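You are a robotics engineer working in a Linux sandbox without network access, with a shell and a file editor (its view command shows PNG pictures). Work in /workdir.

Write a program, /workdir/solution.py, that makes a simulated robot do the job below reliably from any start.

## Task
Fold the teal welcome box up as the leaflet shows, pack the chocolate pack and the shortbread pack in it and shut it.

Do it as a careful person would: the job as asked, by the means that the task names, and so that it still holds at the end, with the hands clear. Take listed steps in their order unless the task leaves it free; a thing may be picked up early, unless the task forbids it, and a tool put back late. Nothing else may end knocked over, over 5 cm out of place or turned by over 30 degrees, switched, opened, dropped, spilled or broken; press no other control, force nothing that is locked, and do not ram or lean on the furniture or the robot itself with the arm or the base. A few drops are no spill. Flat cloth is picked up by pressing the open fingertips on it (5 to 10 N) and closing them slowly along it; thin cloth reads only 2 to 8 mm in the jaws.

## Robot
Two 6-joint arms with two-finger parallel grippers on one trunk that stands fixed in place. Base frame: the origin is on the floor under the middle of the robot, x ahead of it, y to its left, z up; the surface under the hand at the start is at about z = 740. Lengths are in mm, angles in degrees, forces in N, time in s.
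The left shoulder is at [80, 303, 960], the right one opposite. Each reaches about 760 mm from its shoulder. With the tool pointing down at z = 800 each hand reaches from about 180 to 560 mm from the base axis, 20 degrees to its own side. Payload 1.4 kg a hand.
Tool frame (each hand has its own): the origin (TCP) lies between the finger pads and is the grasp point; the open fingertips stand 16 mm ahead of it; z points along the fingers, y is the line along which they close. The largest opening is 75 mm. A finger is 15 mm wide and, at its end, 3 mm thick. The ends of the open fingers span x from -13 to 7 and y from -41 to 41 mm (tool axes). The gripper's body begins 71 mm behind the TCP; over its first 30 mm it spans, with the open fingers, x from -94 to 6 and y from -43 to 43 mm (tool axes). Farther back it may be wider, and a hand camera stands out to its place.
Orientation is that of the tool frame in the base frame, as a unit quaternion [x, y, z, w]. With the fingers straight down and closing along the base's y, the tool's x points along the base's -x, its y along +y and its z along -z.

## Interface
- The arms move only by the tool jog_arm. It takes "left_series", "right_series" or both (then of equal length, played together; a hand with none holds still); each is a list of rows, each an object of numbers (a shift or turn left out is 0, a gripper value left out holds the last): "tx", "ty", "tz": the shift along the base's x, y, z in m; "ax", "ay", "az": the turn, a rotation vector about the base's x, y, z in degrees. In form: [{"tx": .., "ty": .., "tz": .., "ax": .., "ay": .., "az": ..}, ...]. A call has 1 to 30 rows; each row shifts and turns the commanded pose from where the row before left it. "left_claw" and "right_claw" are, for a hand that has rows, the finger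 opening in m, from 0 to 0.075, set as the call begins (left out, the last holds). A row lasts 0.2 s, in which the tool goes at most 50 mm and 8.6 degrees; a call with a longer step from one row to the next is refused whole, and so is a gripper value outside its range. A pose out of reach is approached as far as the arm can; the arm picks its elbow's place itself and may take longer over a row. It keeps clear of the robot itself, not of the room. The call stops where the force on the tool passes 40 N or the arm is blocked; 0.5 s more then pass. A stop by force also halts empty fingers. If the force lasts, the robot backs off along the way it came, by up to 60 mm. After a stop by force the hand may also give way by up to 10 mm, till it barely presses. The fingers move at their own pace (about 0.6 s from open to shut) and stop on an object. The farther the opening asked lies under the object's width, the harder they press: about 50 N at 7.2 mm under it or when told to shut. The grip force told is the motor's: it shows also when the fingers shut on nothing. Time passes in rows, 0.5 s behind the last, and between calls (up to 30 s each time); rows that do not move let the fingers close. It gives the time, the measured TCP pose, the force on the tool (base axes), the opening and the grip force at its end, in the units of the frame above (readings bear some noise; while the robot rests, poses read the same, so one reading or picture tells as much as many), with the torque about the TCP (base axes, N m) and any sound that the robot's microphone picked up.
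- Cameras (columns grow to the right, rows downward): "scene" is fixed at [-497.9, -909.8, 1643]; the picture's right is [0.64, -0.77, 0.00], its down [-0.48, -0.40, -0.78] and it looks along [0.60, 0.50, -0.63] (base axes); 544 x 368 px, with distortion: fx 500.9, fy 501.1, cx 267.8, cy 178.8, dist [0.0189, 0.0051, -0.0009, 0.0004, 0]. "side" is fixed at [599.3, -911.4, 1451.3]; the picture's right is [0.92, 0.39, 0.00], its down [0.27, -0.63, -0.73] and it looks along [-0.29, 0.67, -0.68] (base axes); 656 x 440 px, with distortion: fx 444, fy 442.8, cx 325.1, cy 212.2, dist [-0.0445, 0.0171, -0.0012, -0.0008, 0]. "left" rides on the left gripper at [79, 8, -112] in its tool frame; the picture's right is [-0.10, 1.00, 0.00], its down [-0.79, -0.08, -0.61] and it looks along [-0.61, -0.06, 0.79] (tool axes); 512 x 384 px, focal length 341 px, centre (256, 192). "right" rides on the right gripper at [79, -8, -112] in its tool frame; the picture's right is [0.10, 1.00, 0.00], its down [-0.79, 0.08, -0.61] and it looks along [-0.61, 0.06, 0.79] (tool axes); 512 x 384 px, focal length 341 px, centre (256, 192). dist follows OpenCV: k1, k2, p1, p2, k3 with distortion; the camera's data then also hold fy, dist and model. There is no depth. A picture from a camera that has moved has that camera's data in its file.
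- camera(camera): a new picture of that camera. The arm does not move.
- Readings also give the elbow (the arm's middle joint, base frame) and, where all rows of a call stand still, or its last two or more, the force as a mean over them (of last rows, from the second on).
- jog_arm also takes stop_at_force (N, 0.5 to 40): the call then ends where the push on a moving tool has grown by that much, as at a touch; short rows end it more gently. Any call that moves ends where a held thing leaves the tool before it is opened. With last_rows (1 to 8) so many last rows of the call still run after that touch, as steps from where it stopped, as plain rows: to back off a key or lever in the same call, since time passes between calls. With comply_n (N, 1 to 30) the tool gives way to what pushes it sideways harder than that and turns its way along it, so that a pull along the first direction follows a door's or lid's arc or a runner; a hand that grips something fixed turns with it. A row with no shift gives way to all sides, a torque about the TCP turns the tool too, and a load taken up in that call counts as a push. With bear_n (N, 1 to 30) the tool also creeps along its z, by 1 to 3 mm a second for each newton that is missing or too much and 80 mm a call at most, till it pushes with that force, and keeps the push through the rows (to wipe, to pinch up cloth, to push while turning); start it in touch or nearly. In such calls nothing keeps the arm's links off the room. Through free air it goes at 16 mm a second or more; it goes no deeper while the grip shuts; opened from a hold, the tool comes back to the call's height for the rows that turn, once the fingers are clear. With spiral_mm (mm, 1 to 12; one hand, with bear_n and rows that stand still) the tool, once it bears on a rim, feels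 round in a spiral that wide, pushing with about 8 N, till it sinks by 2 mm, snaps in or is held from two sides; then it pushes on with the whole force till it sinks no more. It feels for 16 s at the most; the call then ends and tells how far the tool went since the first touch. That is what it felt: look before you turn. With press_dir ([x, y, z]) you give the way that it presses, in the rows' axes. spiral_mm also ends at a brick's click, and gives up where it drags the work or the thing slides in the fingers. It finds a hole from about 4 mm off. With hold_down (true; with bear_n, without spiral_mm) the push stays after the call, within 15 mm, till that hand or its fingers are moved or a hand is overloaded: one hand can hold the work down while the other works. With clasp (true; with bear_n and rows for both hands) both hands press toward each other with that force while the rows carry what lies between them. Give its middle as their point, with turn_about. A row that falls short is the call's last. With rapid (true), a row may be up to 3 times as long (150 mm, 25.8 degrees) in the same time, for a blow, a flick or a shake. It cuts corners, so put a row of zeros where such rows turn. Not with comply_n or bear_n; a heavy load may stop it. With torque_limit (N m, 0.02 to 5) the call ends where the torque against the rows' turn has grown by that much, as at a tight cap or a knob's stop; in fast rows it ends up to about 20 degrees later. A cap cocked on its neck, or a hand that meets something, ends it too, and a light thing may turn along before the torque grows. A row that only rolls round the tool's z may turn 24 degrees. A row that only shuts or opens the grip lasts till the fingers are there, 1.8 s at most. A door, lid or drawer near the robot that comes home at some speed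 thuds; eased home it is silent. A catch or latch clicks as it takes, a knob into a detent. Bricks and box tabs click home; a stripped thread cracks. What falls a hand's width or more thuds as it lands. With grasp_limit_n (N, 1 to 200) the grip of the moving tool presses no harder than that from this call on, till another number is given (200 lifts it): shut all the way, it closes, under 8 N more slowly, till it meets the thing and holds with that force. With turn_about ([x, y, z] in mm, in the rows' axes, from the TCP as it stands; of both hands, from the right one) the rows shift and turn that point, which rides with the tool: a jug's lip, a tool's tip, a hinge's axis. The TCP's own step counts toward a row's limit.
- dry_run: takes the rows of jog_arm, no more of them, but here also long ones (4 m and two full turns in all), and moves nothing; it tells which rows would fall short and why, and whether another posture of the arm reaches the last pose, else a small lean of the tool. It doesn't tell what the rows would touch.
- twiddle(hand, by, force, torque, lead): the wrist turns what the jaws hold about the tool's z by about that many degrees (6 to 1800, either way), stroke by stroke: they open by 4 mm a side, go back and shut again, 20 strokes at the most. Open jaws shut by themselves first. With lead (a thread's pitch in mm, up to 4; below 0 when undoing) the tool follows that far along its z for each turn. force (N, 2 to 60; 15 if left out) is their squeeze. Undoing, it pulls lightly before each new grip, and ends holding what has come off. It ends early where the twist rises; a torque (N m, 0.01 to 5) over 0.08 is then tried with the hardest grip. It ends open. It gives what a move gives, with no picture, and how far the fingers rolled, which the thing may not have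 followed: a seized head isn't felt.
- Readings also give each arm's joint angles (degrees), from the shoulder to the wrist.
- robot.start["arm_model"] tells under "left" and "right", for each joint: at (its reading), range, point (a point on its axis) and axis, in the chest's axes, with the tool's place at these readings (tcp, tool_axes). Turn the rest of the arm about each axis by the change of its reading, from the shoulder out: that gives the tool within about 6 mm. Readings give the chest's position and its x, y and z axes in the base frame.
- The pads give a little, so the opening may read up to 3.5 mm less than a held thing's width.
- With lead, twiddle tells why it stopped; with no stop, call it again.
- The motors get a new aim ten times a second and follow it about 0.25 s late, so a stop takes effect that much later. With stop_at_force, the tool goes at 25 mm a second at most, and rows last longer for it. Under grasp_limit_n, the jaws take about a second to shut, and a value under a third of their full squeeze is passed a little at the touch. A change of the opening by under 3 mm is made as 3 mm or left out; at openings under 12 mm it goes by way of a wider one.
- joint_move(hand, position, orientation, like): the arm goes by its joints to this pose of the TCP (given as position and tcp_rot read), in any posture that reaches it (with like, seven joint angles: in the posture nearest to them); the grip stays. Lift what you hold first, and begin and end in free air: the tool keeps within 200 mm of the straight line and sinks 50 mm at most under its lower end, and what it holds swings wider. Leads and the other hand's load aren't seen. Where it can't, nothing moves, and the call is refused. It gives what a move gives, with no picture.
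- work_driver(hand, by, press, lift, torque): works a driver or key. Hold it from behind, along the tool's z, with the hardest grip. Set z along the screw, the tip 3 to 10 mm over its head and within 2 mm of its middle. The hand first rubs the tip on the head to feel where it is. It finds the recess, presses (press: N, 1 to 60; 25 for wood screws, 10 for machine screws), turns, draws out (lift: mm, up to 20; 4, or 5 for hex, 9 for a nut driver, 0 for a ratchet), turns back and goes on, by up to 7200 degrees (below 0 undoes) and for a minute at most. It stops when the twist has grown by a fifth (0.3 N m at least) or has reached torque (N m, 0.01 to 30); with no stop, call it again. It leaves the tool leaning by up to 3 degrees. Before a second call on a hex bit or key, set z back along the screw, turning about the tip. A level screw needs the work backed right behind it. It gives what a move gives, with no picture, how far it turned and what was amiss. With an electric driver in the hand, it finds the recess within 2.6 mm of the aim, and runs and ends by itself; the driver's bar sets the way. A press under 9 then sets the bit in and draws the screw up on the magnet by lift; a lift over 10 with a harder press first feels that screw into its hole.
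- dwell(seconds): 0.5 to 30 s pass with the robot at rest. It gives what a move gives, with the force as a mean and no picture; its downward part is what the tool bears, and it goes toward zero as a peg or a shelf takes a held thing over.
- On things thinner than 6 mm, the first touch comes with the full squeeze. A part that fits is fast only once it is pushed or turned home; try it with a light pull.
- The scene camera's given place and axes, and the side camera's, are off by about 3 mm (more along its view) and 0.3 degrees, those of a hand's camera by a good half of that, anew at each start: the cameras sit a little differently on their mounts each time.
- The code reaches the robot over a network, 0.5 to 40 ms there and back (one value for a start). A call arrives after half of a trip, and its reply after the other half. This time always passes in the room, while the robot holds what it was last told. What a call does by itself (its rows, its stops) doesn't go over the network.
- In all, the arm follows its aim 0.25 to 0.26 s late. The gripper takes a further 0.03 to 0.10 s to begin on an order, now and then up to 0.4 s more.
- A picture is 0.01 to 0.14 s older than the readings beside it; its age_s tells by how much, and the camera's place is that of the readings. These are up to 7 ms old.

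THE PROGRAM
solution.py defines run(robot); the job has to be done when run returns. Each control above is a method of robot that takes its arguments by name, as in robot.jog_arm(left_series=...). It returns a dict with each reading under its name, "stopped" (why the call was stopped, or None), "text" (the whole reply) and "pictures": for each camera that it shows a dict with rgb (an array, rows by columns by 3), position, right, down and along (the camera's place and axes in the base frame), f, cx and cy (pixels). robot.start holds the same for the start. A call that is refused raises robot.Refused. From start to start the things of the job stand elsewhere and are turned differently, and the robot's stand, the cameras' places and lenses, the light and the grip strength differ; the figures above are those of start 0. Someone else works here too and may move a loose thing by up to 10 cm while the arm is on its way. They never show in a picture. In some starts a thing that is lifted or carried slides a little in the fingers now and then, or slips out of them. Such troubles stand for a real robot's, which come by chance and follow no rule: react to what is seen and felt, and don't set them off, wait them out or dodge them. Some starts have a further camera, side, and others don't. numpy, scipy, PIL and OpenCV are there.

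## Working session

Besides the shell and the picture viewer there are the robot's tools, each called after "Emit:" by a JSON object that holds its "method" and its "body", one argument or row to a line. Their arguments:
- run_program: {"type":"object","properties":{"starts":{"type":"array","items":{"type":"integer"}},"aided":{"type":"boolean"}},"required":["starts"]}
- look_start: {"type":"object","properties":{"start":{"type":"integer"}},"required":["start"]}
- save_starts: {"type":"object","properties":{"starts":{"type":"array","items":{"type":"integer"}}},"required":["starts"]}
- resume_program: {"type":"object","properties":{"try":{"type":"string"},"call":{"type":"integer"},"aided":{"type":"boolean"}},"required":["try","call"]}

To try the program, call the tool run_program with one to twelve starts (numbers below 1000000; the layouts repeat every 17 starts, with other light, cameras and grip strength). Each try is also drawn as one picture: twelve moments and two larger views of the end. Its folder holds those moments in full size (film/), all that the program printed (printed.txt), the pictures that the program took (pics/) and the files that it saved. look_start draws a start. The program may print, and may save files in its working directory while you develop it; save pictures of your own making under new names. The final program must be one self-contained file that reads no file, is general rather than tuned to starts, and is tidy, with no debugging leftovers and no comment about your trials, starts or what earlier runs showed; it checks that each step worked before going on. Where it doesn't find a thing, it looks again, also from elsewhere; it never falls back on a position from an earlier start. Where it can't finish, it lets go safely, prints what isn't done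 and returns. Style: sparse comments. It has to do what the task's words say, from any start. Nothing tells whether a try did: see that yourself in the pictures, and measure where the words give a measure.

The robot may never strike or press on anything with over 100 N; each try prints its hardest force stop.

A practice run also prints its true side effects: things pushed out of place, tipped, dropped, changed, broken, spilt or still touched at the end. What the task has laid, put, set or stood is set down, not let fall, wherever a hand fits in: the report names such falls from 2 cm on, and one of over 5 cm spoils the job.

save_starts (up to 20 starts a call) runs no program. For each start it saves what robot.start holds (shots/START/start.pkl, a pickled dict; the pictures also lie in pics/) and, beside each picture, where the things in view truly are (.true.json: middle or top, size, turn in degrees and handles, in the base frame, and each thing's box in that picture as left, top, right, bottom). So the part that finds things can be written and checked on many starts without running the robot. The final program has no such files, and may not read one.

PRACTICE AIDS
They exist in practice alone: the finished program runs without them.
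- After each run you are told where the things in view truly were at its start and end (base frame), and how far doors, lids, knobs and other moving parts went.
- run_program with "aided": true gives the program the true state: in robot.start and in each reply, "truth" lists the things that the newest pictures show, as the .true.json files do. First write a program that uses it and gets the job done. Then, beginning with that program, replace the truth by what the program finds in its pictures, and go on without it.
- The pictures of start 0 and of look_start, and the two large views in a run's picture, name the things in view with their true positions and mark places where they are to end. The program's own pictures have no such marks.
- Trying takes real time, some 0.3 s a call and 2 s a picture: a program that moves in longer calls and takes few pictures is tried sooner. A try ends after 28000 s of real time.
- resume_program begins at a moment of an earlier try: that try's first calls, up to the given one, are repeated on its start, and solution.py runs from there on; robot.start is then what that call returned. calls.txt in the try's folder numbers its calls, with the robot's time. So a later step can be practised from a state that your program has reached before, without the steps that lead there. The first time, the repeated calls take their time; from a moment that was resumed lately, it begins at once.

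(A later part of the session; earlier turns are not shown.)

```bash
cd /workdir/dev && cat folds.py
```

```text
from job import *

# ---------------------------------------------------------------- moves

LENGTH = {'side': 49.2, 'inner': 48.1, 'top': 54.8, 'flap': 40.8, 'wing': 40.8, 'front ear': 60.7, 'back ear': 56.7}
PLACES = {'side': (0, -35, 35), 'inner': (0, -15, 15), 'top': (0, -15, 15), 'flap': (0, -40, 40), 'wing': (222, 205, 240)}


def kind(name):
    return name.strip('+-')


def carried_by(name):
    return [n for n, moved in zip(NAMES, MOVED_BY[:, CREASES.index(name)]) if moved]


def sets_to(angle):
    """Where a crease comes to rest after it has been held at an angle."""
    return max(0.65 * (angle - 11), 0)


def swung(pose, origin, turn):
    R = rot(turn)
    return origin + R @ (pose[0] - origin), R @ pose[1]


def lowest_corner(R, ys):
    corners = np.array([(x, y, 16.0) for x in (-5, 6) for y in ys])
    return corners[(corners @ R[2]).argmin()]


def bearing(hand, p):
    return np.degrees(np.arctan2(p[1] - 300 * SIGN[hand], p[0] - 60))


def give(cell, hand, pose, push):
    """How far the arm yields to a push."""
    q = ik(hand, *pose)[0]
    return np.linalg.norm(jacobian(hand, q)[:3] @ cell.arms[hand].strain(q, push / 10)) * 10


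class Hold:
    """Shut fingers pressing the card on the table."""

    def __init__(self, cell, force, hand, x, y, turn, lean, spin):
        self.hand, self.push, self.options = hand, -force * UP, (hand, x, y, turn, lean, spin)
        at = cell.spot(x, y, 2 * HALF)
        ahead = bearing(hand, at)
        self.R = leaning(ahead + turn, lean, ahead + spin)
        self.tip = lowest_corner(self.R, (-3, 3))
        self.p = at - self.R @ self.tip
        self.cost = give(cell, hand, (self.p, self.R), self.push) / 300

    def outline(self):
        return [(self.p, self.R, 0, self.push), (self.p + 60 * UP, self.R, 0, 0 * UP)]


class Drag:
    """Both open fingertips pressing on the card and taking it along."""

    def __init__(self, cell, place, hand, y, spin, lean):
        self.hand, self.options = hand, (hand, y, spin, lean)
        at, now = cell.spot(0, y, 2 * HALF), cell.belief.place
        across = heading(bearing(hand, at) + spin)
        self.R = frame(-UP + np.tan(lean * RAD) * np.cross(across, UP), across)
        self.tip = lowest_corner(self.R, [0])
        self.p, self.centre = at - self.R @ self.tip, cell.spot(0, 0)
        self.shift, self.turn = np.r_[place[:2] - now[:2], 0], (place[2] - now[2] + np.pi) % (2 * np.pi) - np.pi
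        self.cost = 0.1 * (abs(y) != 106) + give(cell, hand, (self.p, self.R), -9 * UP) / 200

    def at(self, t, height=0.0):
        p, R = swung((self.p, self.R), self.centre, UP * self.turn * t)
        return p + self.shift * t + height * UP, R

    def outline(self):
        return [(*self.at(t, height), 75, -9 * UP * (height == 0)) for t, height in ((0, 40), (0, 0), (0.5, 0), (1, 0), (1, 40))]


class Crease:
    """A panel's crease in the room, at one place along it."""

    def __init__(self, cell, name, shift):
        parent, at, axis, _ = PANELS[name]
        R, t = (part[NAMES.index(parent)] for part in panel_frames(cell.belief.place, cell.belief.angles))
        self.length = LENGTH[kind(name)]
        self.origin = R @ [*np.add(at, np.abs(axis) * shift), 0] + t
        self.axis, self.normal = R @ [*axis, 0], R[:, 2]
        self.out = np.cross(self.normal, self.axis)

    def along(self, angle):
        return self.out * np.cos(angle * RAD) + self.normal * np.sin(angle * RAD)


class Pinch(Crease):
    """One fingertip stands on the lying card behind a crease, while the other takes the panel's edge up and over."""
    push = -18 * UP

    def __init__(self, cell, name, rest, back, top, hand, flip, lean, shift):
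        super().__init__(cell, name, shift)
        self.hand, self.flip, self.rest, self.back, self.top = hand, flip, rest, back, top
        self.options = (hand, flip, lean, shift, top, round(back))
        self.wide = 75 if rest > 50 else self.length + back + 2
        self.R = frame(-UP + np.tan(lean * RAD) * self.axis, -flip * self.out)
        self.corner = lowest_corner(self.R, [0])[0]
        self.foot = self.origin - back * self.out + HALF * UP
        self.cost = (abs(shift - PLACES[kind(name)][0]) / 1000 + abs(lean) / 200 - top / 60 +
                     give(cell, hand, self.pose(top, 50), self.push) / 350)

    def tip(self, width, outer=False):
        return np.array([self.corner, self.flip * (-width / 2 if outer else width / 2 + 3), 16])

    def tips(self, arm):
        p, R = arm.pose()
        return np.array([self.tip(arm.width, outer) for outer in (False, True)]) @ R.T + p

    def pose(self, roll, width, height=0.0):
        R = rot(self.axis * roll * RAD) @ self.R
        return self.foot + height * UP - R @ self.tip(width), R

    def holding(self, angle):
        """The roll and the opening at which the outer finger holds the panel at an angle."""
        roll = np.clip(angle - 80, 0, self.top)
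        tilt = (angle - roll) * RAD
        if tilt < np.pi / 2:
            return roll, self.back * np.cos(roll * RAD) + self.length * np.cos(tilt) - 3
        return roll, (self.back * np.sin(angle * RAD) + HALF * (1 + np.cos(angle * RAD))) / np.sin(tilt) - 3

    def outline(self):
        rise = self.length * np.sin(self.rest * RAD) + 25
        return [(*self.pose(roll, width, height), width, self.push * (height == 0))
                for roll, width, height in ((0, self.wide, rise), (-3, self.wide, 0), (self.top, self.wide, 0),
                                            (self.top, self.wide if self.back < 12 else 12, 0))]


class Grasp(Crease):
    """A panel held by its faces and turned about its crease, between the angles low and high."""

    def __init__(self, cell, name, low, high, hand, flip, lean, shift):
        super().__init__(cell, name, shift)
        self.hand, self.low, self.high, self.options = hand, low, high, (hand, flip, lean, shift, low, high)
        self.R = frame(-self.out * np.cos(lean * RAD) + self.axis * np.sin(lean * RAD), flip * self.normal)
        self.tip = np.array([6.0 if self.R[:, 0] @ self.out < 0 else -5.0, 0, 16])
        self.cost = 0.03 * (shift != PLACES[kind(name)][0]) + abs(lean) / 200 + (low - high) / 60

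    def pose(self, angle, depth=18.0):
        R = rot(self.axis * angle * RAD) @ self.R
        return self.origin + self.along(angle) * (self.length - depth) - R @ self.tip, R

    def edge(self, angle):
        return self.origin + self.along(angle) * self.length - self.along(angle + 90) * HALF

    def depth(self, angle):
        """How deep the edge of a low panel can lie between the fingers."""
        return min((self.edge(angle)[2] - 3 * self.along(self.low + 90)[2] - TABLE) / self.along(self.low)[2], 20)

    def scoop(self, angle, width, depth, gap=0.0):
        """The open hand with its outer finger behind the edge of a low panel."""
        R = self.pose(self.low)[1]
        return self.edge(angle) - depth * self.along(self.low) + (width / 2 - gap) * self.along(self.low + 90) - R @ self.tip, R

    def outline(self):
        return [(*self.scoop(20, 60, depth, 8), 60, 0 * UP) for depth in (-30, 14)] + [
            (*self.pose(angle), 3, 0 * UP) for angle in np.linspace(self.low, self.high, 4)]


# ---------------------------------------------------------------- folding


class Folder(Cell):
    def wait(self, seconds):
        self.take(self.robot.dwell(seconds=seconds))

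    def drag(self, place):
        moves = [Drag(self, place, hand, y, spin, lean) for hand in SIGN for y in (-106, 0, 106, 200)
                 for spin in range(0, 360, 30) for lean in (-25, -10, 10, 25)]
        drag = self.best(moves, (), 'move the box')
        hand = drag.hand
        self.travel(hand, *drag.at(0, 25), 75)
        self.go(hand, *drag.at(0, -1), 8)
        self.follow({hand: [(*drag.at(0), -9 * UP)] * 2}, point=drag.tip)
        start = self.arms[hand].pose()
        way = drag.at(1)[0] - drag.p
        n = int(max(np.linalg.norm(way) / 10, abs(drag.turn) / RAD / 2)) + 2
        pull = 4 * way / (np.linalg.norm(way) + 5) - 9 * UP
        self.follow({hand: [(*drag.at(k / n), pull) for k in range(n + 1)]}, point=drag.tip)
        extra, twist = np.zeros(3), 0.0
        for _ in range(4):
            p, R = self.arms[hand].pose()
            short, askew = (way - p + start[0]) * [1, 1, 0], drag.turn - rotvec(R @ start[1].T)[2]
            if np.linalg.norm(short) < 4 and abs(askew) < 1.5 * RAD:
                break
            extra, twist = extra + short, twist + askew
            goal = drag.at(1)
            self.follow({hand: [(goal[0] + extra, rz(twist) @ goal[1], pull)] * 2}, point=drag.tip)
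        p, R = self.arms[hand].pose()
        self.follow({hand: [(p, R, -5 * UP)] + [(p + height * UP, R) for height in (2, 12, 25, 40)]})
        self.belief.place[:] += [*drag.shift[:2], drag.turn]
        self.belief.loosen(6, 4)
        return hand

    def best(self, moves, skip, purpose):
        """The best of the moves for one hand, with the other hand put out of its way."""
        moves = self.choose(moves, skip)
        if not moves:
            raise Trouble(f'no hand can {purpose}')
        self.note(purpose, None, moves[0].options, round(moves[0].fit, 2))
        self.park(OTHER[moves[0].hand])
        return moves[0]

    def pair(self, moves, skip, spots, force):
        """The best move together with the other hand's hold on one of the spots."""
        moves = self.choose(moves, skip)[:14]
        holds = self.choose([Hold(self, force, hand, x, y, turn, lean, spin) for hand in {OTHER[move.hand] for move in moves}
                             for x, y in spots for turn in (-60, -30, 0, 30, 60) for lean in (20, 40) for spin in (90, 180, 270)], ())
        best = (-np.inf, None, None)
        for move in moves:
            space = self.beside(move)
            for hold in holds:
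                if hold.hand != move.hand and min(move.fit, hold.fit) - move.cost - hold.cost > best[0]:
                    fit = min(move.fit, hold.fit, (space.gaps(space.arm.solve(hold.p, hold.R)[0], 0)[1] - 20) / 25)
                    if fit > 0:
                        best = max(best, (fit - move.cost - hold.cost, move, hold), key=lambda b: b[0])
        if best[1] is None:
            raise Trouble('there is no room for both hands')
        self.note('pair', None, best[1].options, round(best[1].fit, 2), best[2].options, round(best[0] + best[1].cost + best[2].cost, 2))
        return best[1:]

    def hold(self, hold):
        hand = hold.hand
        self.travel(hand, hold.p + 30 * UP, hold.R, 0)
        self.go(hand, hold.p - UP, hold.R, 8)
        self.follow({hand: [(hold.p - UP, hold.R, share * hold.push) for share in (0.25, 0.5, 0.75, 1)]}, point=hold.tip)

    def unhold(self, hold):
        self.follow({hold.hand: [(hold.p, hold.R, share * hold.push) for share in (0.6, 0.3, 0)] +
                     [(hold.p + height * UP, hold.R) for height in (10, 25, 45, 60)]}, point=hold.tip)

    def pinch_for(self, name, rest, back):
        return self.best([Pinch(self, name, rest, back, top, hand, flip, lean, shift) for hand in SIGN for flip in (1, -1)
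                          for top in (24, 30, 36) for lean in (-35, -25, -12, 12, 25, 35) for shift in PLACES[kind(name)]],
                         carried_by(name), f'bend the {name}')

    def stand(self, pinch, rolls, width, claw=None, share=1.0, rest=0):
        """Roll and open the hand about its standing fingertip."""
        self.follow({pinch.hand: [pinch.pose(roll, width, -1) for roll in rolls]}, claw and {pinch.hand: claw},
                    {pinch.hand: share * pinch.push}, rest, pinch.tip(width))

    def anchor(self, pinch):
        hand, width = pinch.hand, pinch.wide
        self.travel(hand, *pinch.outline()[0][:3])
        self.land(hand, *pinch.pose(2, width), pinch.tip(width), care=np.outer(pinch.out, pinch.out))
        self.stand(pinch, [2], width, share=0.5)
        self.stand(pinch, [2], width)

    def nip(self, pinch):
        """Bring the outer fingertip down till it all but touches the table, and close till it meets the edge."""
        arm, roll, claw, drop = self.arms[pinch.hand], 2.0, pinch.wide, 1.6
        for _ in range(26):
            before = pinch.tips(arm)
            missing = drop - before[0, 2] + before[1, 2]
            if missing > 0.25 and claw == pinch.wide and roll > -9 or missing < -1.2 and claw == pinch.wide:
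                roll -= np.sign(missing) * np.clip(0.8 * abs(missing), 0.5, 2)
                self.stand(pinch, [roll], claw)
                continue
            claw -= 3.1
            self.stand(pinch, [roll] * 2, claw, claw)
            inner, outer = (pinch.tips(arm) - before) @ pinch.out
            self.note(' nip', pinch, round(roll, 1))
            if arm.grip > 5:
                return roll, claw
            if inner > 0.5 - outer or claw < pinch.length - 6:
                drop += 1 if claw < pinch.length - 6 else -0.9
                roll, claw = roll + 2.5, pinch.wide
                self.stand(pinch, [roll] * 2, claw, claw)
                if abs((pinch.tips(arm)[0] - pinch.foot) @ pinch.out) > 5:
                    break
        return roll, claw

    def leave(self, pinch, roll, width):
        hand, now = pinch.hand, self.arms[pinch.hand].width
        for w in np.linspace(now, width, int((width - now) / 14) + 2)[1:]:
            self.stand(pinch, [roll], w, w, 0.6)
        self.stand(pinch, [roll], width, share=0.25)
        self.follow({hand: [pinch.pose(roll * (1 - k / 8), width, 12 * k) for k in range(1, 7)]})

    def pry(self, name):
        """Pinch a lying panel between its edge and its crease, and roll it up till it keeps a bend."""
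        pinch = self.pinch_for(name, max(self.belief.angle(name), 0), 5 if name == 'inner' else 7)
        arm = self.arms[pinch.hand]
        self.anchor(pinch)
        roll, claw = self.nip(pinch)
        pinch.foot = pinch.foot + pinch.out * ((pinch.tips(arm)[0] - pinch.foot) @ pinch.out)
        trace = []
        for k, ahead in enumerate(np.linspace(roll + 2, pinch.top, 9)):
            if arm.grip < 1.5:
                break
            roll = ahead
            self.stand(pinch, [roll - 2 * (k > 0), roll], arm.width)
            while k == 0 and 3 < arm.grip < 10 and arm.width > pinch.length + 1.5:
                claw -= 3.1
                self.grip(pinch.hand, claw, 2)
            trace.append(f'{arm.width:.0f}/{arm.grip:.0f}')
        self.note(f' roll {roll:.0f}', None, *trace)
        self.wait(6 if roll > 10 else 0.5)
        self.leave(pinch, roll, claw + 12)
        return self.check(pinch.hand, name, 18)

    def seize(self, grasp, angle):
        """Take a panel that rests at this angle by its faces. It rights itself between the closing fingers."""
        hand, arm, depth = grasp.hand, self.arms[grasp.hand], grasp.depth(angle)
        self.travel(hand, *grasp.scoop(angle, 60, -25, 8), 60)
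        self.go(hand, *grasp.scoop(angle, 60, -4, 8), 8)
        self.go(hand, *grasp.scoop(angle, 60, depth + 1, 8), 6, rest=0)
        down = -4 * UP * (depth < 20)
        self.follow({hand: [(*grasp.scoop(angle, 60, depth + 1, 8), down)]})
        self.note('down', hand, self.in_box(grasp.scoop(angle, 60, depth, 8)[0]) - self.in_box(arm.pose()[0]), round(depth, 1))
        angles = np.linspace(angle, grasp.low, 7)
        widths = np.clip((depth * np.sin((grasp.low - angles) * RAD) + 3) / np.cos((grasp.low - angles) * RAD), 3, 44)
        claw, trace = 60, []
        for k, (a, width, ahead) in enumerate(zip(np.r_[angle, angles], np.r_[widths[0], widths], np.r_[widths[:-1], 0, 0])):
            claw = min(ahead - 1, claw - 3.1)
            self.follow({hand: [(*grasp.scoop(a, width, depth), down * (k < 4))]}, {hand: claw * (claw > 3.2)}, rest=0)
            trace.append(f'{arm.width:.0f}/{arm.grip:.0f}')
        self.grip(hand, 0, 2)
        self.note('shut', hand, *trace)
        return depth if arm.width > 1.2 else 0

    def bend(self, grasp, depth, start, end):
        angles = np.linspace(start, end, int(abs(end - start) / 5) + 2)[1:]
        self.follow({grasp.hand: [grasp.pose(angle, depth) for angle in angles]})
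        self.note(f'bend {end:.0f}', grasp.hand)

    def release(self, grasp, angle):
        self.grip(grasp.hand, 30)
        self.go(grasp.hand, *grasp.pose(angle, -25), 12)

    def turn_up(self, name, goal):
        """Take a panel by its faces and hold it over till the crease has set."""
        angle = self.belief.angle(name)
        grasp = self.best([Grasp(self, name, low, high, hand, flip, lean, shift) for hand in SIGN for flip in (1, -1)
                           for low in (65, 72, 80) for high in (110, 120, 130, goal) for lean in range(-45, 46, 15)
                           for shift in PLACES[kind(name)]], carried_by(name), f'take hold of the {name}')
        depth, rest = self.seize(grasp, angle), sets_to(grasp.high)
        if depth:
            self.bend(grasp, depth, grasp.low, grasp.high)
            self.wait(9)
            self.bend(grasp, depth, grasp.high, rest + 4)
        self.release(grasp, rest if depth else grasp.low)
        return self.check(grasp.hand, name, rest if depth else angle, 10)

    def press_over(self, name, goal, back):
        """Close the fingers on a standing panel till it lies over at an angle, and hold it there till the crease has set."""
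        rest = self.belief.angle(name)
        pinch = self.pinch_for(name, rest, back)
        self.anchor(pinch)
        arm, claw = self.arms[pinch.hand], pinch.wide
        for angle in np.r_[rest, np.linspace(90, goal + 8, 7)]:
            roll, width = pinch.holding(angle)
            claw = min(width, claw - 3.1)
            self.stand(pinch, [roll], claw)
            self.grip(pinch.hand, claw, 1)
            if angle > goal - 5:
                self.note(f' over {angle:.0f}', pinch)
            if angle > goal - 15 and arm.grip > 3:
                break
        self.wait(10)
        self.leave(pinch, roll, 70)
        return self.check(pinch.hand, name, sets_to(goal), 8)

    def crease(self, name, enough, goal, back):
        """Work a panel up from the table and over toward the goal angle, till it rests high enough."""
        for _ in range(7):
            angle = self.belief.angle(name)
            if angle > enough:
                return
            if angle < 11:
                self.pry(name)
            elif angle < 55:
                self.turn_up(name, goal)
            else:
                self.press_over(name, goal, back)
        raise Trouble(f'the {name} does not stay up')
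```

```bash
cd /workdir/dev && cat see.py
```

```text
from box import *
from types import SimpleNamespace

# ---------------------------------------------------------------- pictures


class View:
    """A picture with its camera."""

    def __init__(self, picture, C=None, R=None):
        self.C = np.array(picture['position'], float) if C is None else C
        self.R = camera_axes(picture) if R is None else R
        self.focal = np.array([picture['f'], picture.get('fy', picture['f'])])
        self.centre = np.array([picture['cx'], picture['cy']])
        self.dist = np.array(picture.get('dist', np.zeros(5)), float)
        self.rgb = cv2.GaussianBlur(picture['rgb'].astype(np.float32), (0, 0), 0.7)
        self.size = np.array(self.rgb.shape[1::-1])
        red, green = self.rgb[..., 0], self.rgb[..., 1]
        self.teal = (green - red) / (green + red + 6)
        self.hidden = np.zeros(red.shape, np.uint8)

    def project(self, points):
        d = (points - self.C) @ self.R
        depth = d[..., 2]
        xy = d[..., :2] / np.maximum(depth, 1.0)[..., None]
        if self.dist.any():
            k1, k2, p1, p2, _ = self.dist
            x, y = xy[..., 0], xy[..., 1]
            r = np.minimum(x * x + y * y, 1.5)
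            k = 1 + k1 * r + k2 * r * r
            xy = np.stack([x * k + 2 * p1 * x * y + p2 * (r + 2 * x * x),
                           y * k + p1 * (r + 2 * y * y) + 2 * p2 * x * y], -1)
        return xy * self.focal + self.centre, depth

    def rays(self, uv):
        xy = (np.asarray(uv, float) - self.centre) / self.focal
        if self.dist.any():
            xy = cv2.undistortPoints(xy.reshape(-1, 1, 2), np.eye(3), self.dist).reshape(xy.shape)
        return np.concatenate([xy, np.ones(xy.shape[:-1] + (1,))], -1) @ self.R.T

    def on_plane(self, uv, z):
        rays = self.rays(uv)
        return self.C + rays * (z - self.C[2]) / np.minimum(rays[..., 2:], -1e-3)

    def inside(self, uv, depth, border=3):
        return (depth > 20) & (uv > border).all(-1) & (uv < self.size - border).all(-1)

    def fill(self, image, points, value=1, offset=0, hull=False):
        """Paint a polygon or a convex body, cut off before the camera."""
        depth = (points - self.C) @ self.R[:, 2] - 15
        n = len(points)
        pairs = [(i, j) for i in range(n) for j in range(n) if i != j] if hull and depth.min() < 0 else \
            [(i, (i + 1) % n) for i in range(n)]
        kept = []
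        for i, j in pairs:
            if depth[i] > 0:
                kept.append(points[i])
            if depth[i] * depth[j] < 0:
                kept.append(points[i] + (points[j] - points[i]) * depth[i] / (depth[i] - depth[j]))
        if len(kept) > 2:
            uv = np.int32(np.clip(self.project(np.array(kept))[0] + offset - 0.5, -3e4, 3e4) * 8)
            cv2.fillPoly(image, [cv2.convexHull(uv) if hull else uv], value, shift=3)

    def hide_arms(self, arms, own=None):
        self.hidden[:] = 0
        for hand, arm in arms.items():
            mask = np.zeros_like(self.hidden)
            p, R = arm.pose()
            pieces = hand_pieces(arm.width)
            for piece in pieces[:-3] if hand == own else pieces:
                self.fill(mask, piece @ R.T + p, hull=True)
            if hand != own:
                joints = chain(hand, arm.q)[0]
                ball = cuboid([-42] * 3, [42] * 3)
                for a, b in zip(joints[:4], joints[1:5]):
                    self.fill(mask, np.vstack([a + ball, b + ball]), hull=True)
            self.hidden |= cv2.dilate(mask, np.ones((9, 9), np.uint8))
        if own is None:
            self.fill(self.hidden, PLATFORM, hull=True)


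PLATFORM = cuboid((-130, -420, 850), (125, 420, 900))


def sample(image, uv):
    flat = (uv.reshape(-1, uv.shape[-2], 2) - 0.5).astype(np.float32)
    out = cv2.remap(image, flat[..., 0], flat[..., 1], cv2.INTER_LINEAR, borderMode=cv2.BORDER_REPLICATE)
    return out.reshape(uv.shape[:-1] + image.shape[2:])


def silhouette(view, Rs, ts, pad=0):
    image = np.zeros(tuple(view.size[::-1] + 2 * pad), np.uint8)
    for outline, R, t in zip(OUTLINES, Rs, ts):
        view.fill(image, outline @ R.T + t, offset=pad)
    return image


def teal_level(view):
    strong = view.teal[(view.teal > 0.2) & (view.hidden == 0)]
    return 0.5 * np.median(strong) if len(strong) > 200 else 0.18


def turn_camera_onto_box(view, place, angles, pad=72):
    """Turn a poorly known camera so that the model covers the teal in its picture."""
    Rs, ts = panel_frames(place, angles)
    votes = np.where(view.hidden > 0, 0, np.where(view.teal > view.level, 1, -1)).astype(np.float32)
    votes = cv2.resize(votes, None, fx=0.25, fy=0.25, interpolation=cv2.INTER_AREA)
    start, best = view.R, (-np.inf, view.R)
    for roll in np.arange(-9, 10, 3) * RAD:
        view.R = start @ rz(roll)
        model = cv2.resize(np.float32(silhouette(view, Rs, ts, pad)), None, fx=0.25, fy=0.25, interpolation=cv2.INTER_AREA)
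        score = cv2.matchTemplate(model, votes, cv2.TM_CCORR)
        score -= 0.03 * ((np.indices(score.shape) - pad // 4) ** 2).sum(0)
        _, value, _, at = cv2.minMaxLoc(score)
        if value > best[0]:
            shift = (np.array(at) * 4 - pad) / view.focal
            best = (value, view.R @ ry(shift[0]) @ rx(-shift[1]))
    view.R = best[1]


def visible_edges(view, place, angles):
    """Points where the picture should change from teal to something else, the way out of the teal,
    how the points shift that way with the unknowns, and their panels."""
    Rs, ts = panel_frames(place, angles)
    use = (EDGE_CREASE < 0) | (np.abs(angles[EDGE_CREASE]) > 0.5)
    panel, cut = EDGE_PANEL[use], EDGE_CREASE[use] < 0
    point = np.einsum('nij,nj->ni', Rs[panel], EDGE_POINT[use]) + ts[panel]
    normal, face = np.einsum('nij,nj->ni', Rs[panel], EDGE_NORMAL[use]), Rs[panel][:, :, 2]
    ray, along = point - view.C, np.cross(face, normal)
    out = np.cross(ray, along)
    out /= np.linalg.norm(out, axis=1)[:, None] + 1e-9
    out *= np.sign((out * normal).sum(1))[:, None]
    near = HALF * np.where(cut[:, None], -np.sign((ray * face).sum(1))[:, None] * face, out)
    wide = cut & ((ray * normal).sum(1) < 0) & (np.abs((out * near).sum(1)) * view.focal[0] > np.linalg.norm(ray, axis=1))
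    point = np.vstack([point + near, (point - near)[wide]])
    panel, out, along = (np.concatenate([a, a[wide]]) for a in (panel, out, along))
    uv, depth = view.project(point)
    keep = view.inside(uv, depth, 5)
    panel, point, out, along, uv, depth = (a[keep] for a in (panel, point, out, along, uv, depth))
    if not len(uv):
        return uv, uv, np.zeros((0, 9 + len(CREASES))), panel
    probes = point - view.C + np.array([-2.2, -0.8, 0.8, 2.2])[:, None, None] * out * (depth / view.focal[0])[:, None]
    met, teal = (a.reshape(4, -1) for a in cast(view.C, probes.reshape(-1, 3), Rs, ts))
    keep = (teal[0] == teal[1]) & (teal[1] != teal[2]) & (teal[2] == teal[3]) & (met[1:3] == panel).any(0)
    out *= np.where(teal[0], 1, -1)[:, None]
    panel, point, out, along, uv = (a[keep] for a in (panel, point, out, along, uv))
    slope = np.stack([view.project(point + 0.1 * e)[0] - uv for e in np.eye(3)], -1) * 10
    tangent = np.einsum('nij,nj->ni', slope, along)
    n = np.c_[tangent[:, 1], -tangent[:, 0]]
    n /= np.linalg.norm(n, axis=1)[:, None] + 1e-9
    n *= np.sign((np.einsum('nij,nj->ni', slope, out) * n).sum(1))[:, None]
    keep = (sample(view.hidden, uv[:, None] + n[:, None] * [[-3], [4]]) == 0).all(1) if len(uv) else keep[:0]
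    panel, point, slope, n, uv = (a[keep] for a in (panel, point, slope, n, uv))
    g = np.einsum('ni,nij->nj', n, slope)
    J = np.zeros((len(uv), 9 + len(CREASES)))
    J[:, :3], J[:, 3:6] = -g, -np.cross(point - view.C, g)
    J[:, 6:8], J[:, 8] = g[:, :2], np.cross(point - ts[0], g)[:, 2]
    axes = np.einsum('cij,cj->ci', Rs[1:], CREASE_AXIS)
    moments = np.cross(np.einsum('cij,cj->ci', Rs[1:], CREASE_AT) + ts[1:], axes)
    J[:, 9:] = MOVED_BY[panel] * (np.cross(point, g) @ axes.T + g @ moments.T)
    return uv, n, J, panel


def find_edges(view, uv, n, reach):
    """Offset along n to where the teal ends near each point, and whether it does."""
    far = int(np.ceil(reach.max())) + 4
    s = np.arange(-far, far + 0.1, 0.5)
    spots = uv[:, None] + n[:, None] * s[:, None]
    rgb, teal = sample(view.rgb, spots), sample(view.teal, spots)
    bad = (sample(view.hidden, spots) > 0) | ~view.inside(spots, 100, 1)
    s, tint = s[6:-6], rgb[..., 1] - rgb[..., 0]
    step = tint[:, 4:-8] - tint[:, 8:-4]
    valid = (teal[:, 1:-11] > view.level) & (np.minimum(teal[:, 8:-4], teal[:, 11:-1]) < view.level) & ~bad[:, :-12] & ~bad[:, 12:]
    score = np.where(valid & (np.abs(s) <= reach[:, None]), step / (np.abs(tint[:, 1:-11]) + 5), 0)
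    score *= 1 - 0.4 * np.minimum(np.abs(s) / reach[:, None], 1)
    k = score.argmax(1)
    weight = np.maximum(step, 0) ** 2 * (np.abs(np.arange(len(s)) - k[:, None]) <= 3)
    return (weight * s).sum(1) / (weight.sum(1) + 1e-9), score.max(1) > 0.15


def slide_box_onto_teal(view, place, angles, far):
    """The place, at most so far off, at which the model covers the teal in a picture best."""
    grid = np.indices((200, 200)).transpose(1, 2, 0) * 4.0 - 400 + place[:2]
    uv, depth = view.project(np.concatenate([grid, np.full((200, 200, 1), TABLE + 5)], -1))
    votes = np.where(sample(view.teal, uv) > view.level, 1, -1) * (view.inside(uv, depth) & (sample(view.hidden, uv) == 0))
    pad, best = int(far / 4), (-np.inf, place)
    votes = np.pad(np.float32(votes), pad)
    for turn in np.arange(-3, 3.1) * 2.5 * RAD if far < 50 else np.arange(-12, 13) * 3 * RAD:
        model = np.zeros((200, 200), np.float32)
        for outline, R, t in zip(OUTLINES, *panel_frames(place + [0, 0, turn], angles)):
            corners = outline @ R.T + t
            shadow = corners[:, :2] + (corners - view.C)[:, :2] * np.clip((corners[:, 2:] - TABLE - 5) / np.maximum(view.C[2] - corners[:, 2:], 1), -1, 3)
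            cv2.fillPoly(model, [np.int32((shadow - place[:2] + 400)[:, ::-1] * 2)], 1, shift=3)
        score = cv2.matchTemplate(votes, model, cv2.TM_CCORR) - 0.05 * ((np.indices((2 * pad + 1,) * 2) - pad) ** 2).sum(0)
        _, value, _, at = cv2.minMaxLoc(score)
        best = max(best, (value, place + [4 * (at[1] - pad), 4 * (at[0] - pad), turn]), key=lambda b: b[0])
    return best[1]


class Belief:
    """Joint Gaussian estimate of both arms' calibration, the fixed cameras, the box's place and its creases."""
    SLOT = {'left': slice(0, 31), 'right': slice(31, 62), 'scene': slice(62, 68), 'side': slice(68, 74)}
    BOX = slice(74, 77 + len(CREASES))

    def __init__(self, arms):
        self.arms = arms
        fixed = np.r_[3, 3, 3, np.full(3, 0.3 * RAD)]
        self.x = np.r_[CAL_MEAN, CAL_MEAN, np.zeros(15 + len(CREASES))]
        self.P = np.diag(np.r_[CAL_SD, CAL_SD, fixed, fixed, 10, 10, 0.05, np.full(len(CREASES), 1e-3)] ** 2)

    @property
    def place(self):
        return self.x[74:77]

    @property
    def angles(self):
        return self.x[77:]

    def angle(self, name):
        return self.angles[CREASES.index(name)] / RAD

    def doubt(self, name):
        k = 77 + CREASES.index(name)
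        return np.sqrt(self.P[k, k]) / RAD

    def loosen(self, mm=0.0, turn=0.0):
        self.P[[74, 75, 76], [74, 75, 76]] += np.array([mm, mm, turn * RAD]) ** 2

    def expect(self, name, degrees, spread):
        k = 77 + CREASES.index(name)
        self.x[k], self.P[k], self.P[:, k] = degrees * RAD, 0, 0
        self.P[k, k] = (spread * RAD) ** 2

    def camera(self, name, picture, values):
        if name in self.arms:
            return self.arms[name].camera(values)
        return picture['position'] + values[:3], rot(values[3:]) @ camera_axes(picture)

    def view(self, name, picture):
        view = View(picture, *self.camera(name, picture, self.x[self.SLOT[name]]))
        view.hide_arms(self.arms, name if name in self.arms else None)
        view.level = teal_level(view)
        return view

    def sensitivity(self, name, picture):
        """How the camera's pose, the box's place and the creases follow from the state."""
        slot = self.SLOT[name]
        C0, R0 = self.camera(name, picture, self.x[slot])
        A = np.zeros((9 + len(CREASES), len(self.x)))
        A[6:, self.BOX] = np.eye(3 + len(CREASES))
        for k in range(slot.start, slot.stop):
            values = self.x[slot].copy()
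            values[k - slot.start] += 1e-4
            C, R = self.camera(name, picture, values)
            D = R @ R0.T
            A[:6, k] = np.r_[C - C0, D[2, 1], D[0, 2], D[1, 0]] * 1e4
        return A

    def update(self, name, picture, free=None, scores=None):
        """Fit the model to a picture and return the share of its edges that was found. The crease free may
        stand at any angle; how well each of SWEEP fits is added to scores."""
        sight = Sight(self, name, picture)
        y = np.zeros(len(sight.S))
        if sight.vague > 1.5 * RAD:
            turn_camera_onto_box(sight.view, self.place, self.angles)
            y[3:6] = rotvec(sight.view.R @ sight.R.T)
        skip = MOVED_BY[:, CREASES.index(free)] if free else np.zeros(len(NAMES), bool)
        fit = sight.fit(y, skip)
        for far in (40, 140):
            if fit.share < 0.82 and sight.vague < 1.5 * RAD:
                fit = max(fit, sight.refit(far, skip), key=lambda f: f.merit)
        sight.anew = fit.anew
        if free and fit.share > 0.5:
            total, k = scores + sight.sweep(fit.y, free), 9 + CREASES.index(free)
            fit.y[k] = SWEEP[total.argmax()] * RAD - self.angles[k - 9]
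            fit = sight.fit(fit.y, skip & False, (5, 3, 2.5), [k], 4 * RAD)
            if fit.share > SURE:
                scores[:] = total
        sight.view.marks = fit
        if fit.share > SURE:
            for k, (value, spread) in fit.anew.items():
                j = self.BOX.start + k - 6
                self.x[j], self.P[j], self.P[:, j] = self.x[j] + value, 0, 0
                self.P[j, j] = spread ** 2
            K = self.P @ sight.A.T @ np.linalg.inv(fit.S)
            self.x += K @ (fit.y - fit.mean)
            self.P -= K @ (fit.S - fit.after) @ K.T
            self.P = (self.P + self.P.T) / 2
            for hand, arm in self.arms.items():
                arm.cal = self.x[self.SLOT[hand]].copy()
        return sight.view, fit.share


SWEEP = np.arange(-6, 153, 3.0)
SURE = 0.72


class Sight:
    """One picture against the belief. The unknowns are the changes of the camera's pose, the box's place and the creases."""

    def __init__(self, belief, name, picture):
        self.view, self.box, self.A = belief.view(name, picture), belief.x[belief.BOX].copy(), belief.sensitivity(name, picture)
        self.C, self.R, self.S = self.view.C, self.view.R, self.A @ belief.P @ self.A.T
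        self.vague, self.anew = np.sqrt(np.trace(self.S[3:6, 3:6])), {}
        shift, turn = (0.6 + 150 * self.vague ** 2, 0.12 * RAD + 0.3 * self.vague ** 2) if name in SIGN else (0.2, 0.02 * RAD)
        self.S[:6, :6] += np.diag(np.repeat([shift, turn], 3) ** 2)

    def edges(self, y):
        self.view.C, self.view.R = self.C + y[:3], rot(y[3:6]) @ self.R
        return visible_edges(self.view, self.box[:3] + y[6:9], self.box[3:] + y[9:])

    def fit(self, y, skip, limits=(22, 16, 11, 7, 5, 3, 2.5), anew=(), spread=0.0):
        """Unknowns listed in anew forget what was believed and begin at y."""
        fit = SimpleNamespace(y=y.copy(), mean=np.zeros(len(y)), S=self.S.copy(), share=0.0, merit=0.0,
                              anew={**self.anew, **{k: (y[k], s) for k, s in zip(anew, np.ones(len(anew)) * spread)}})
        for k, (value, sd) in fit.anew.items():
            fit.mean[k], fit.S[k], fit.S[:, k] = value, 0, 0
            fit.S[k, k] = sd ** 2
        prior = np.linalg.inv(fit.S)
        for limit in limits:
            uv, n, J, panel = self.edges(fit.y)
            uv, n, J = (a[~skip[panel]] for a in (uv, n, J))
            if len(uv) < 10:
                fit.share = fit.merit = 0.0
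                break
            reach = np.clip(3.5 * np.sqrt(((J @ fit.S) * J).sum(1)), 2.5, limit)
            offset, found = find_edges(self.view, uv, n, reach)
            move = np.zeros(len(y))
            for _ in range(3):
                weight = found / (1 + ((offset - J @ move) / (0.25 * reach)) ** 2) / (0.6 + 0.1 * reach) ** 2
                fit.after = np.linalg.inv(J.T @ (J * weight[:, None]) + prior)
                move = fit.after @ (J.T @ (weight * offset) - prior @ (fit.y - fit.mean))
            fit.y += move
            fit.uv, fit.good, fit.rest = uv, found & (np.abs(offset - J @ move) < 1.2), offset - J @ move
            fit.share, fit.merit = fit.good.sum() / max(len(uv), 25), 2 * fit.good.sum() - len(uv) - 15 * bool(fit.anew)
        return fit

    def refit(self, far, skip):
        """Fit as if the box had been moved."""
        y = np.zeros(len(self.S))
        self.view.C, self.view.R = self.C, self.R
        y[6:9] = slide_box_onto_teal(self.view, self.box[:3], self.box[3:], far) - self.box[:3]
        return self.fit(y, skip, anew=[6, 7, 8], spread=np.array([8, 8, 3 * RAD]))

    def sweep(self, y, name):
        """For each angle of one crease, the edges that are found less those that are missing."""
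        k, y, scores = 9 + CREASES.index(name), y.copy(), []
        for angle in SWEEP * RAD:
            y[k] = angle - self.box[k - 6]
            uv, n, J, _ = self.edges(y)
            if len(uv):
                slack = 1.5 + 1.5 * RAD * np.abs(J[:, k])
                offset, found = find_edges(self.view, uv, n, slack + 1)
                scores.append((2 * found / (1 + (offset / slack) ** 4) - 1).sum())
            else:
                scores.append(0)
        return np.array(scores)


GRID_ORIGIN, GRID_STEP, GRID_SHAPE = np.array([-100.0, -900.0]), 4.0, (300, 420)


def table_grid(z=TABLE):
    cells = np.indices(GRID_SHAPE).transpose(1, 2, 0) * GRID_STEP + GRID_ORIGIN
    return np.concatenate([cells, np.full(GRID_SHAPE + (1,), z)], -1)


def find_blank(views):
    """Place of the flat blank from pictures of the table, and the share of it that shows teal."""
    votes = np.zeros(GRID_SHAPE, np.float32)
    for view in views:
        uv, depth = view.project(table_grid())
        seen = view.inside(uv, depth) & (sample(view.hidden, uv) == 0)
        votes += seen * np.where(sample(view.teal, uv) > view.level, 1, -1)
    votes = np.pad(np.clip(votes, -1, 1), 90)
    best = (-np.inf, None, 1)
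    for yaw in np.arange(0, 360, 3) * RAD:
        model = np.zeros((181, 181), np.float32)
        for outline in OUTLINES:
            cv2.fillPoly(model, [np.int32(((outline @ rz(yaw).T)[:, 1::-1] / GRID_STEP + 90) * 8)], 1, shift=3)
        area = model.sum()
        model -= 0.5 * (cv2.dilate(model, np.ones((9, 9), np.uint8)) - model)
        _, value, _, at = cv2.minMaxLoc(cv2.matchTemplate(votes, model, cv2.TM_CCORR))
        if value > best[0]:
            best = (value, np.r_[GRID_ORIGIN + GRID_STEP * np.array(at[::-1]), yaw], area)
    return best[1], best[0] / best[2]
```

```bash
cd /workdir/dev && cat harness.py xb.py x11.py x3.py x6.py mock.py L sheet.py tr.py; ls /workdir /workdir/runs/040_start10 /workdir/start0/pics
```

```text
import pickle as _pk, copy as _cp, os as _os
np.set_printoptions(precision=1, suppress=True, linewidth=200)
_LOG = open('log.txt', 'w'); MOCK = bool(_os.environ.get('MOCK'))
def log(*a):
    print(*a, file=_LOG, flush=True)
class Spy:
    def __init__(self, robot, n=0):
        self._r, self.n, self.start, self.Refused = robot, n, robot.start, robot.Refused
        self.truth, self.trace, self.job, self.t, self.loud, self.said = {}, [], None, 0, 0, {}
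        self.note(robot.start)
    def note(self, r):
        for t in r.get('truth') or []:
            self.truth[t['name'].replace('teal welcome ', '')] = t
    def __getattr__(self, name):
        f = getattr(self._r, name)
        def call(**k):
            r = f(**k); self.n += 1; self.note(r); self.t = r.get('time', self.t)
            extra = [l for l in r['text'].split('\n') if l and not l.startswith(('stops so far', 'time', 'left_', 'right_', 'chest', 'right joints', 'left joints', 'taken', 'stops so far'))]
            if extra:
                self.loud = getattr(self, 'loud', 0) + 1 if 'out of reach' in extra[0] else 0
                if self.loud < 4: log('   !', self.n, name, ' | '.join(extra).replace('out of reach, approached as far as the arm can', 'short')[:260])
            self.trace.append((self.n, name, k, {a: b for a, b in r.items() if a != 'pictures'}, {h: (a.cmd, a.push.copy(), a.synced) for h, a in self.job.arms.items()} if self.job else None))
            return r
        return call
    SHORT = {'right side': 'side+', 'left side': 'side-', 'right front ear': 'front ear+', 'left front ear': 'front ear-', 'right back ear': 'back ear+', 'left back ear': 'back ear-', 'front wall': 'front', 'wall top': 'top', 'inner wall': 'inner', 'back wall': 'back', 'lid': 'lid', 'lid flap': 'flap', 'right lid wing': 'wing+', 'left lid wing': 'wing-'}
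    def angles(self):
        return {s: self.truth['box ' + n]['now'] for n, s in self.SHORT.items() if 'box ' + n in self.truth}
    def tell(self):
        b = self.truth.get('box')
        if not b: return ''
        return f"T {b['centre'][0]:.0f},{b['centre'][1]:.0f} y{b['yaw']:.0f} " + (f"z{b['centre'][2]:.0f} t{b['tilt']} " if b['tilt'] or b['centre'][2] > 743 else '') + self.news()
    def news(self):
        out = {k: v for k, v in self.angles().items() if abs(v - self.said.get(k, 0)) > 1.6}; self.said.update(out)
        return ' '.join(f"{k.replace('ront ','').replace('ack ','')}={v:.0f}" for k, v in out.items())
def save(job, tag, say=True):
    d = {'arms': {h: dict(a.__dict__) for h, a in job.arms.items()}, 'x': job.belief.x, 'P': job.belief.P, 'n': job.robot.n, 'truth': job.robot.truth,
         'job': {k: v for k, v in job.__dict__.items() if k not in ('arms', 'belief', 'robot', 'packs')}, 'packs': {n: dict(p.__dict__) for n, p in job.packs.items()}}
    _pk.dump(d, open(f'ck_{tag}.pkl', 'wb'))
    if say: log('== checkpoint', tag, 'call', job.robot.n, 't', job.robot.t)
def load(cls, robot, path):
    d = _pk.load(open(path, 'rb')); job = cls.__new__(cls); job.__dict__.update(d['job'])
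    job.robot = Spy(robot, d['n']); job.robot.truth = {**d['truth'], **job.robot.truth}; job.robot.job = job; job.arms = {}
    for h, a in d['arms'].items():
        job.arms[h] = Arm.__new__(Arm); job.arms[h].__dict__.update({k: v for k, v in a.items() if not hasattr(Arm, k)})
    job.packs = {}
    for n, p in d.get('packs', {}).items(): job.packs[n] = Pack.__new__(Pack); job.packs[n].__dict__.update(p)
    job.belief = Belief(job.arms); job.belief.x, job.belief.P = d['x'], d['P']
    if MOCK: robot.adopt(job)
    return job
def finish(job):
    _pk.dump(job.robot.trace, open('trace.pkl', 'wb'))

_look = Cell.look
def _logged_look(self, name, *sweep):
    if MOCK: return True
    pic = self.picture(name)
    _pk.dump((name, pic, {h: dict(a.__dict__) for h, a in self.arms.items()}, self.belief.x.copy(), self.belief.P.copy(), dict(self.robot.truth)), open(f'v{self.robot.n:03d}.pkl', 'wb'))
    v, share = self.belief.update(name, pic, *sweep)
    log('look', self.robot.n, name, round(share, 2), self.belief.place[:2], round(self.belief.place[2] / RAD, 1), 'err', ' '.join(f"{k.replace('ront ','').replace('ack ','')}{self.belief.angle(k) - v:+.0f}" for k, v in self.robot.angles().items() if abs(self.belief.angle(k) - v) > 2.5), '|', self.robot.tell())
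    return share > SURE
Cell.look = _logged_look
def snap(self, name):
    if MOCK: return
    pic = self.picture(name)
    _pk.dump((name, pic, {h: dict(a.__dict__) for h, a in self.arms.items()}, self.belief.x.copy(), self.belief.P.copy(), dict(self.robot.truth)), open(f'v{self.robot.n:03d}.pkl', 'wb'))
Cell.snap = snap
def _note(self, tag, P=None, *more):
    s = ''
    if hasattr(P, 'foot'):
        A = self.arms[P.hand]; t = P.tips(A) - P.origin
        s = f"in {t[0] @ P.out:.1f} {t[0][2]:.1f} out {t[1] @ P.out:.1f} {t[1][2]:.1f} w {A.width} g {A.grip} F {A.force[2]:.0f}"
    elif hasattr(P, 'polar'):
        A = self.arms[P.hand]; t = P.at(A); a, r = P.polar(t)
        s = f"a {a:.0f} r {r:.1f} z {t[2] - TABLE:.1f} s {(t - P.origin) @ P.axis:.0f}"
    elif isinstance(P, str):
        A = self.arms[P]; p, R = A.pose(); s = f'tip {self.in_box(p + 16 * R[:, 2])} w {A.width}'
    log(self.robot.n, tag, s, *more, self.robot.tell())
Cell.note = _note
def tell_belief(J, guess={}):
    if MOCK:
        for n, a in guess.items(): J.belief.expect(n, a, 1.5)
        return
    J.snap('scene')
    for n, a in J.robot.angles().items(): J.belief.expect(n, a, 1.5)
    b = J.robot.truth['box']; d = np.array(b['centre'][:2]) - J.belief.place[:2]
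    J.belief.place[:2] += d; J.belief.place[2] = b['yaw'] * RAD; J.belief.loosen(2, 1)
def tell_angles(J, guess={}):
    for n, a in (guess if MOCK else J.robot.angles()).items(): J.belief.expect(n, a, 1.5)
def tell_packs(J):
    for n, size in (('chocolate pack', (115, 50, 19)), ('shortbread pack', (110, 52, 21))):
        t = J.robot.truth[n]; J.packs[n] = Pack(size, t['centre'], t['yaw'] * RAD)
def move_to(J, x, y, yaw=180):
    place = np.array([x, y, yaw * RAD])
    for _ in range(3):
        d = place - J.belief.place; d[2] = (d[2] + np.pi) % (2 * np.pi) - np.pi
        if np.hypot(*d[:2]) < 12 and abs(d[2]) < 4 * RAD: break
        hand = J.drag(place); J.locate(hand)
_check = Cell.check
def _told_check(J, hand, name, angle, spread=10.0):
    if MOCK: J.survey(hand); J.belief.expect(name, angle, 1.5); return angle
    n = J.robot.n; _check(J, hand, name, angle, spread)
    log('   seen', name, round(J.belief.angle(name)), 'true', round(J.robot.angles().get(name, -99)), 'in', J.robot.n - n, 'ck', J.robot.n); save(J, J.robot.n, False)
    return J.belief.angle(name)
Cell.check = _told_check
def run(robot):
    J = load(Folder, robot, '/workdir/runs/039_start10/ck_332.pkl'); robot = J.robot
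    try:
        J.belief.loosen(8, 2); J.locate('right')
        move_to(J, 418, -25)
        J.crease('side+', 78, 140, 32); J.crease('wing+', 87, 150, 34)
        J.park('left'); J.park('right'); save(J, 'all')
    except Trouble as e: log(e)
    finally: finish(J)
def tipoff(R, side, w):
    ys = [side * w / 2] if side else [-3, 3]
    c = np.array([(x, y, 16) for x in (-5, 6) for y in ys])
    return c[(c @ R.T)[:, 2].argmin()]
def boot(robot):
    robot = Spy(robot); J = Cell(robot); robot.job = J; B = J.belief
    J.fixtures = np.array([(555 + .72 * z, y, 740 + z) for y in range(-400, 40, 15) for z in range(0, 270, 10)])
    pic = robot.start['pictures']['scene']
    B.place[:] = find_blank([B.view('scene', pic)])[0]; B.update('scene', pic)
    J.park('right')
    for h in ('left', 'right'):
        for k in range(6): J.survey(h)
        J.park(h)
        log(np.degrees(J.arms[h].trail).round(2).T.tolist())
    J.look('scene')
    save(J, 'cal')
    return J
def run(robot):
    J = boot(robot); robot = J.robot
    L, Rr = J.arms['left'], J.arms['right']
    def tip(A, o): p, R2 = A.pose(); return J.in_box(p + R2 @ o)
    R = leaning(-40, 30, 140); oh = tipoff(R, 0, 0); p = J.spot(55, 10, 2.7) - R @ oh
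    J.travel('left', p + [0, 0, 30], R, 0)
    J.go('left', p + [0, 0, 6], R, 10); log(tip(L, oh), J.settle('left', p + [0, 0, 6], R, point=oh), tip(L, oh))
    for f in (3, 12):
        J.go('left', p, R, 10, force=-UP * f); log('hold', f, tip(L, oh), L.force)
    out = J.way(-1, 0); up = UP
    R = frame(-UP - .1 * out + np.tan(30 * RAD) * np.array([0, 1, 0]), -out); o = tipoff(R, -1, 75)
    def pose(r, z): return J.spot(-91.5 - r, 25, z) - R @ o, R
    J.travel('right', *pose(53, 30), 75); J.go('right', *pose(53, 6), 10); log(tip(Rr, o)); log('settle', J.settle('right', *pose(53, 6), .7, point=o), tip(Rr, o))
    J.go('right', *pose(53, 0), 3, force=-2 * up); log('down', tip(Rr, o), Rr.force)
    save(J, 'down')
    for f in (2.5, 5):
        J.go('right', *pose(49, 0), 3, force=-1 * up - f * out); log('in', tip(Rr, o), Rr.force, np.degrees(Rr.behind), robot.tell())
    for a in (2, 4, 7, 10, 15, 20, 25, 35, 45, 55, 65):
        c, s = np.cos(a * RAD), np.sin(a * RAD)
        J.go('right', *pose(49 * c, 49 * s), 5, force=-5 * (c * out + s * up) * (1 if a < 30 else .3)); log(a, tip(Rr, o), Rr.force, np.degrees(Rr.behind), robot.tell())
    for r in (0, -10, -20, -30, -38):
        J.go('right', *pose(r, 30), 6); log('push', r, tip(Rr, o), Rr.force, np.degrees(Rr.behind), robot.tell())
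        J.go('right', *pose(42, 30), 10); log('  back', tip(Rr, o), robot.tell())
    robot.dwell(seconds=20); log(robot.tell())
    J.go('right', *pose(42, 100), 20); J.snap('right'); J.snap('side'); J.snap('scene'); log(robot.tell())
    save(J, 'end'); finish(J)
def run(robot):
    J = load(Cell, robot, '/workdir/runs/014_start10/ck_ready.pkl'); robot = J.robot; B = J.belief
    L, A = J.arms['left'], J.arms['right']
    def tip(A, o): p, R2 = A.pose(); return J.in_box(p + R2 @ o)
    out = J.way(-1, 0)
    R = frame(-UP - .25 * out + np.tan(30 * RAD) * J.way(0, -1), -out); o = tipoff(R, 0, 0)
    def pose(a, r=27, off=0):
        c, s = np.cos(a * RAD), np.sin(a * RAD)
        return J.spot(-91.5 - r * c - (4.5 + off) * s, 25, 1.5 + r * s - (4.5 + off) * c) - R @ o, R
    def st(tag): log(tag, tip(A, o), A.force, np.degrees(A.behind), robot.tell())
    home = J.spot(-132, 25, 28) - R @ o, R
    log(A.solve(*home)[1])
    J.go('right', *home, 10); st('at')
    for a, f, wait in ((128, 4, 20), (128, 4, 0), (128, 4, 0), (128, 4, 0), (128, 4, 0), (128, 4, 20), (100, 2, 0), (100, 2, 0), (138, 5, 20)):
        path = [(*pose(b, 37), f * b / a * (-np.sin(b * RAD) * out + np.cos(b * RAD) * UP)) for b in np.linspace(60, a, 10)]
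        J.follow({'right': path}, point=o); st(f'fold {a}')
        if wait: robot.dwell(seconds=wait); st('wait')
        J.follow({'right': [pose(b, 28, 0) for b in np.linspace(a, 70, 8)] + [home]}); st('  free')
    J.snap('right'); J.snap('scene')
    save(J, 'end'); finish(J)
import os, sys, runpy, time, numpy as np
os.environ['MOCK'] = '1'; os.makedirs('/tmp/mock', exist_ok=True); os.chdir('/tmp/mock')
from scipy.spatial.transform import Rotation as Rot
G = runpy.run_path('/workdir/solution.py')
class Mock:
    class Refused(Exception): pass
    def __init__(s): s.start = {}; s.t = 0; s.n = 0
    def adopt(s, job): s.job = job; s.w = {h: a.width for h, a in job.arms.items()}
    def reply(s):
        r = {'stopped': None, 'text': '', 'time': s.t}; s.n += 1
        for h, a in s.job.arms.items():
            p, R = G['fk'](h, a.aim)
            r.update({h + '_position': p, h + '_tcp_rot': Rot.from_matrix(R).as_quat(), h + '_width': s.w[h], h + '_wrist_force': [0, 0, 0], h + '_grip_force': 9})
        return r
    def jog_arm(s, **k):
        for h in s.w:
            if h + '_claw' in k: assert 0 <= k[h + '_claw'] <= .075 and h + '_series' in k; s.w[h] = max(k[h + '_claw'] * 1000, 2)
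            s.t += .2 * len(k.get(h + '_series', []))
        return s.reply()
    def joint_move(s, **k): return s.reply()
    def dwell(s, seconds): s.t += seconds; return s.reply()
m = Mock(); t = time.time()
try: G['run'](m)
finally: print('mock calls', m.n, 'sim', round(m.t), 'real', round(time.time() - t))
#!/bin/bash
cd /workdir/runs; d=$(ls -d [0-9]* | tail -1); echo $d; sed "${3:-s/T [0-9]*,-*[0-9]* y-*[0-9]* /T /}" $d/log.txt | cut -c1-${1:-150} | tail -n ${2:-200}
# contact sheet of saved looks: sheet.py run/vNNN ...
import sys,pickle,glob,numpy as np,cv2
ims=[]
for a in sys.argv[1:]:
    r,n=a.split('/'); f=glob.glob('/workdir/runs/%s*/v%03d.pkl'%(r,int(n)))[0]
    im=pickle.load(open(f,'rb'))[1]['rgb'][...,::-1].copy(); im=cv2.resize(im,(512,384)); cv2.putText(im,a,(4,14),0,.5,(0,0,255),1); ims.append(im)
while len(ims)%2: ims.append(ims[0]*0)
cv2.imwrite('/tmp/s.png',np.vstack([np.hstack(ims[k:k+2]) for k in range(0,len(ims),2)]))
import pickle,sys,glob
d=sorted(glob.glob('/workdir/runs/%s*'%sys.argv[1]))[0]
t=pickle.load(open(d+'/trace.pkl','rb')); hand,part=sys.argv[2],sys.argv[3]
for rng in sys.argv[4:]:
    a,b=map(int,rng.split('-')); out=[]
    for n,name,k,r,_ in t:
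        if a<=n<=b and hand+'_width' in r:
            ang=[x['now'] for x in r.get('truth') or [] if x['name'].endswith(part)]
            c=k.get(hand+'_claw')
            out.append(f"{n}:{'c%.0f '%(c*1000) if c is not None else ''}w{r[hand+'_width']:.0f} g{r[hand+'_grip_force']:.0f} F{r[hand+'_wrist_force'][2]:.0f} a{ang[0] if ang else -99:.0f}")
    print(' | '.join(out)); print()
/workdir:
dev
pics
runs
shots
solution.py
start0

/workdir/runs/040_start10:
calls.txt
ck_391.pkl
ck_412.pkl
ck_442.pkl
ck_471.pkl
ck_493.pkl
ck_512.pkl
ck_532.pkl
ck_553.pkl
ck_581.pkl
ck_611.pkl
film
film.png
log.txt
pics
printed.txt
solution.py
trace.pkl
v334.pkl
v346.pkl
v358.pkl
v365.pkl
v391.pkl
v412.pkl
v442.pkl
v471.pkl
v491.pkl
v493.pkl
v512.pkl
v532.pkl
v553.pkl
v581.pkl
v611.pkl

/workdir/start0/pics:
000_left.json
000_left.png
000_right.json
000_right.png
000_scene.json
000_scene.png
000_side.json
000_side.png
```

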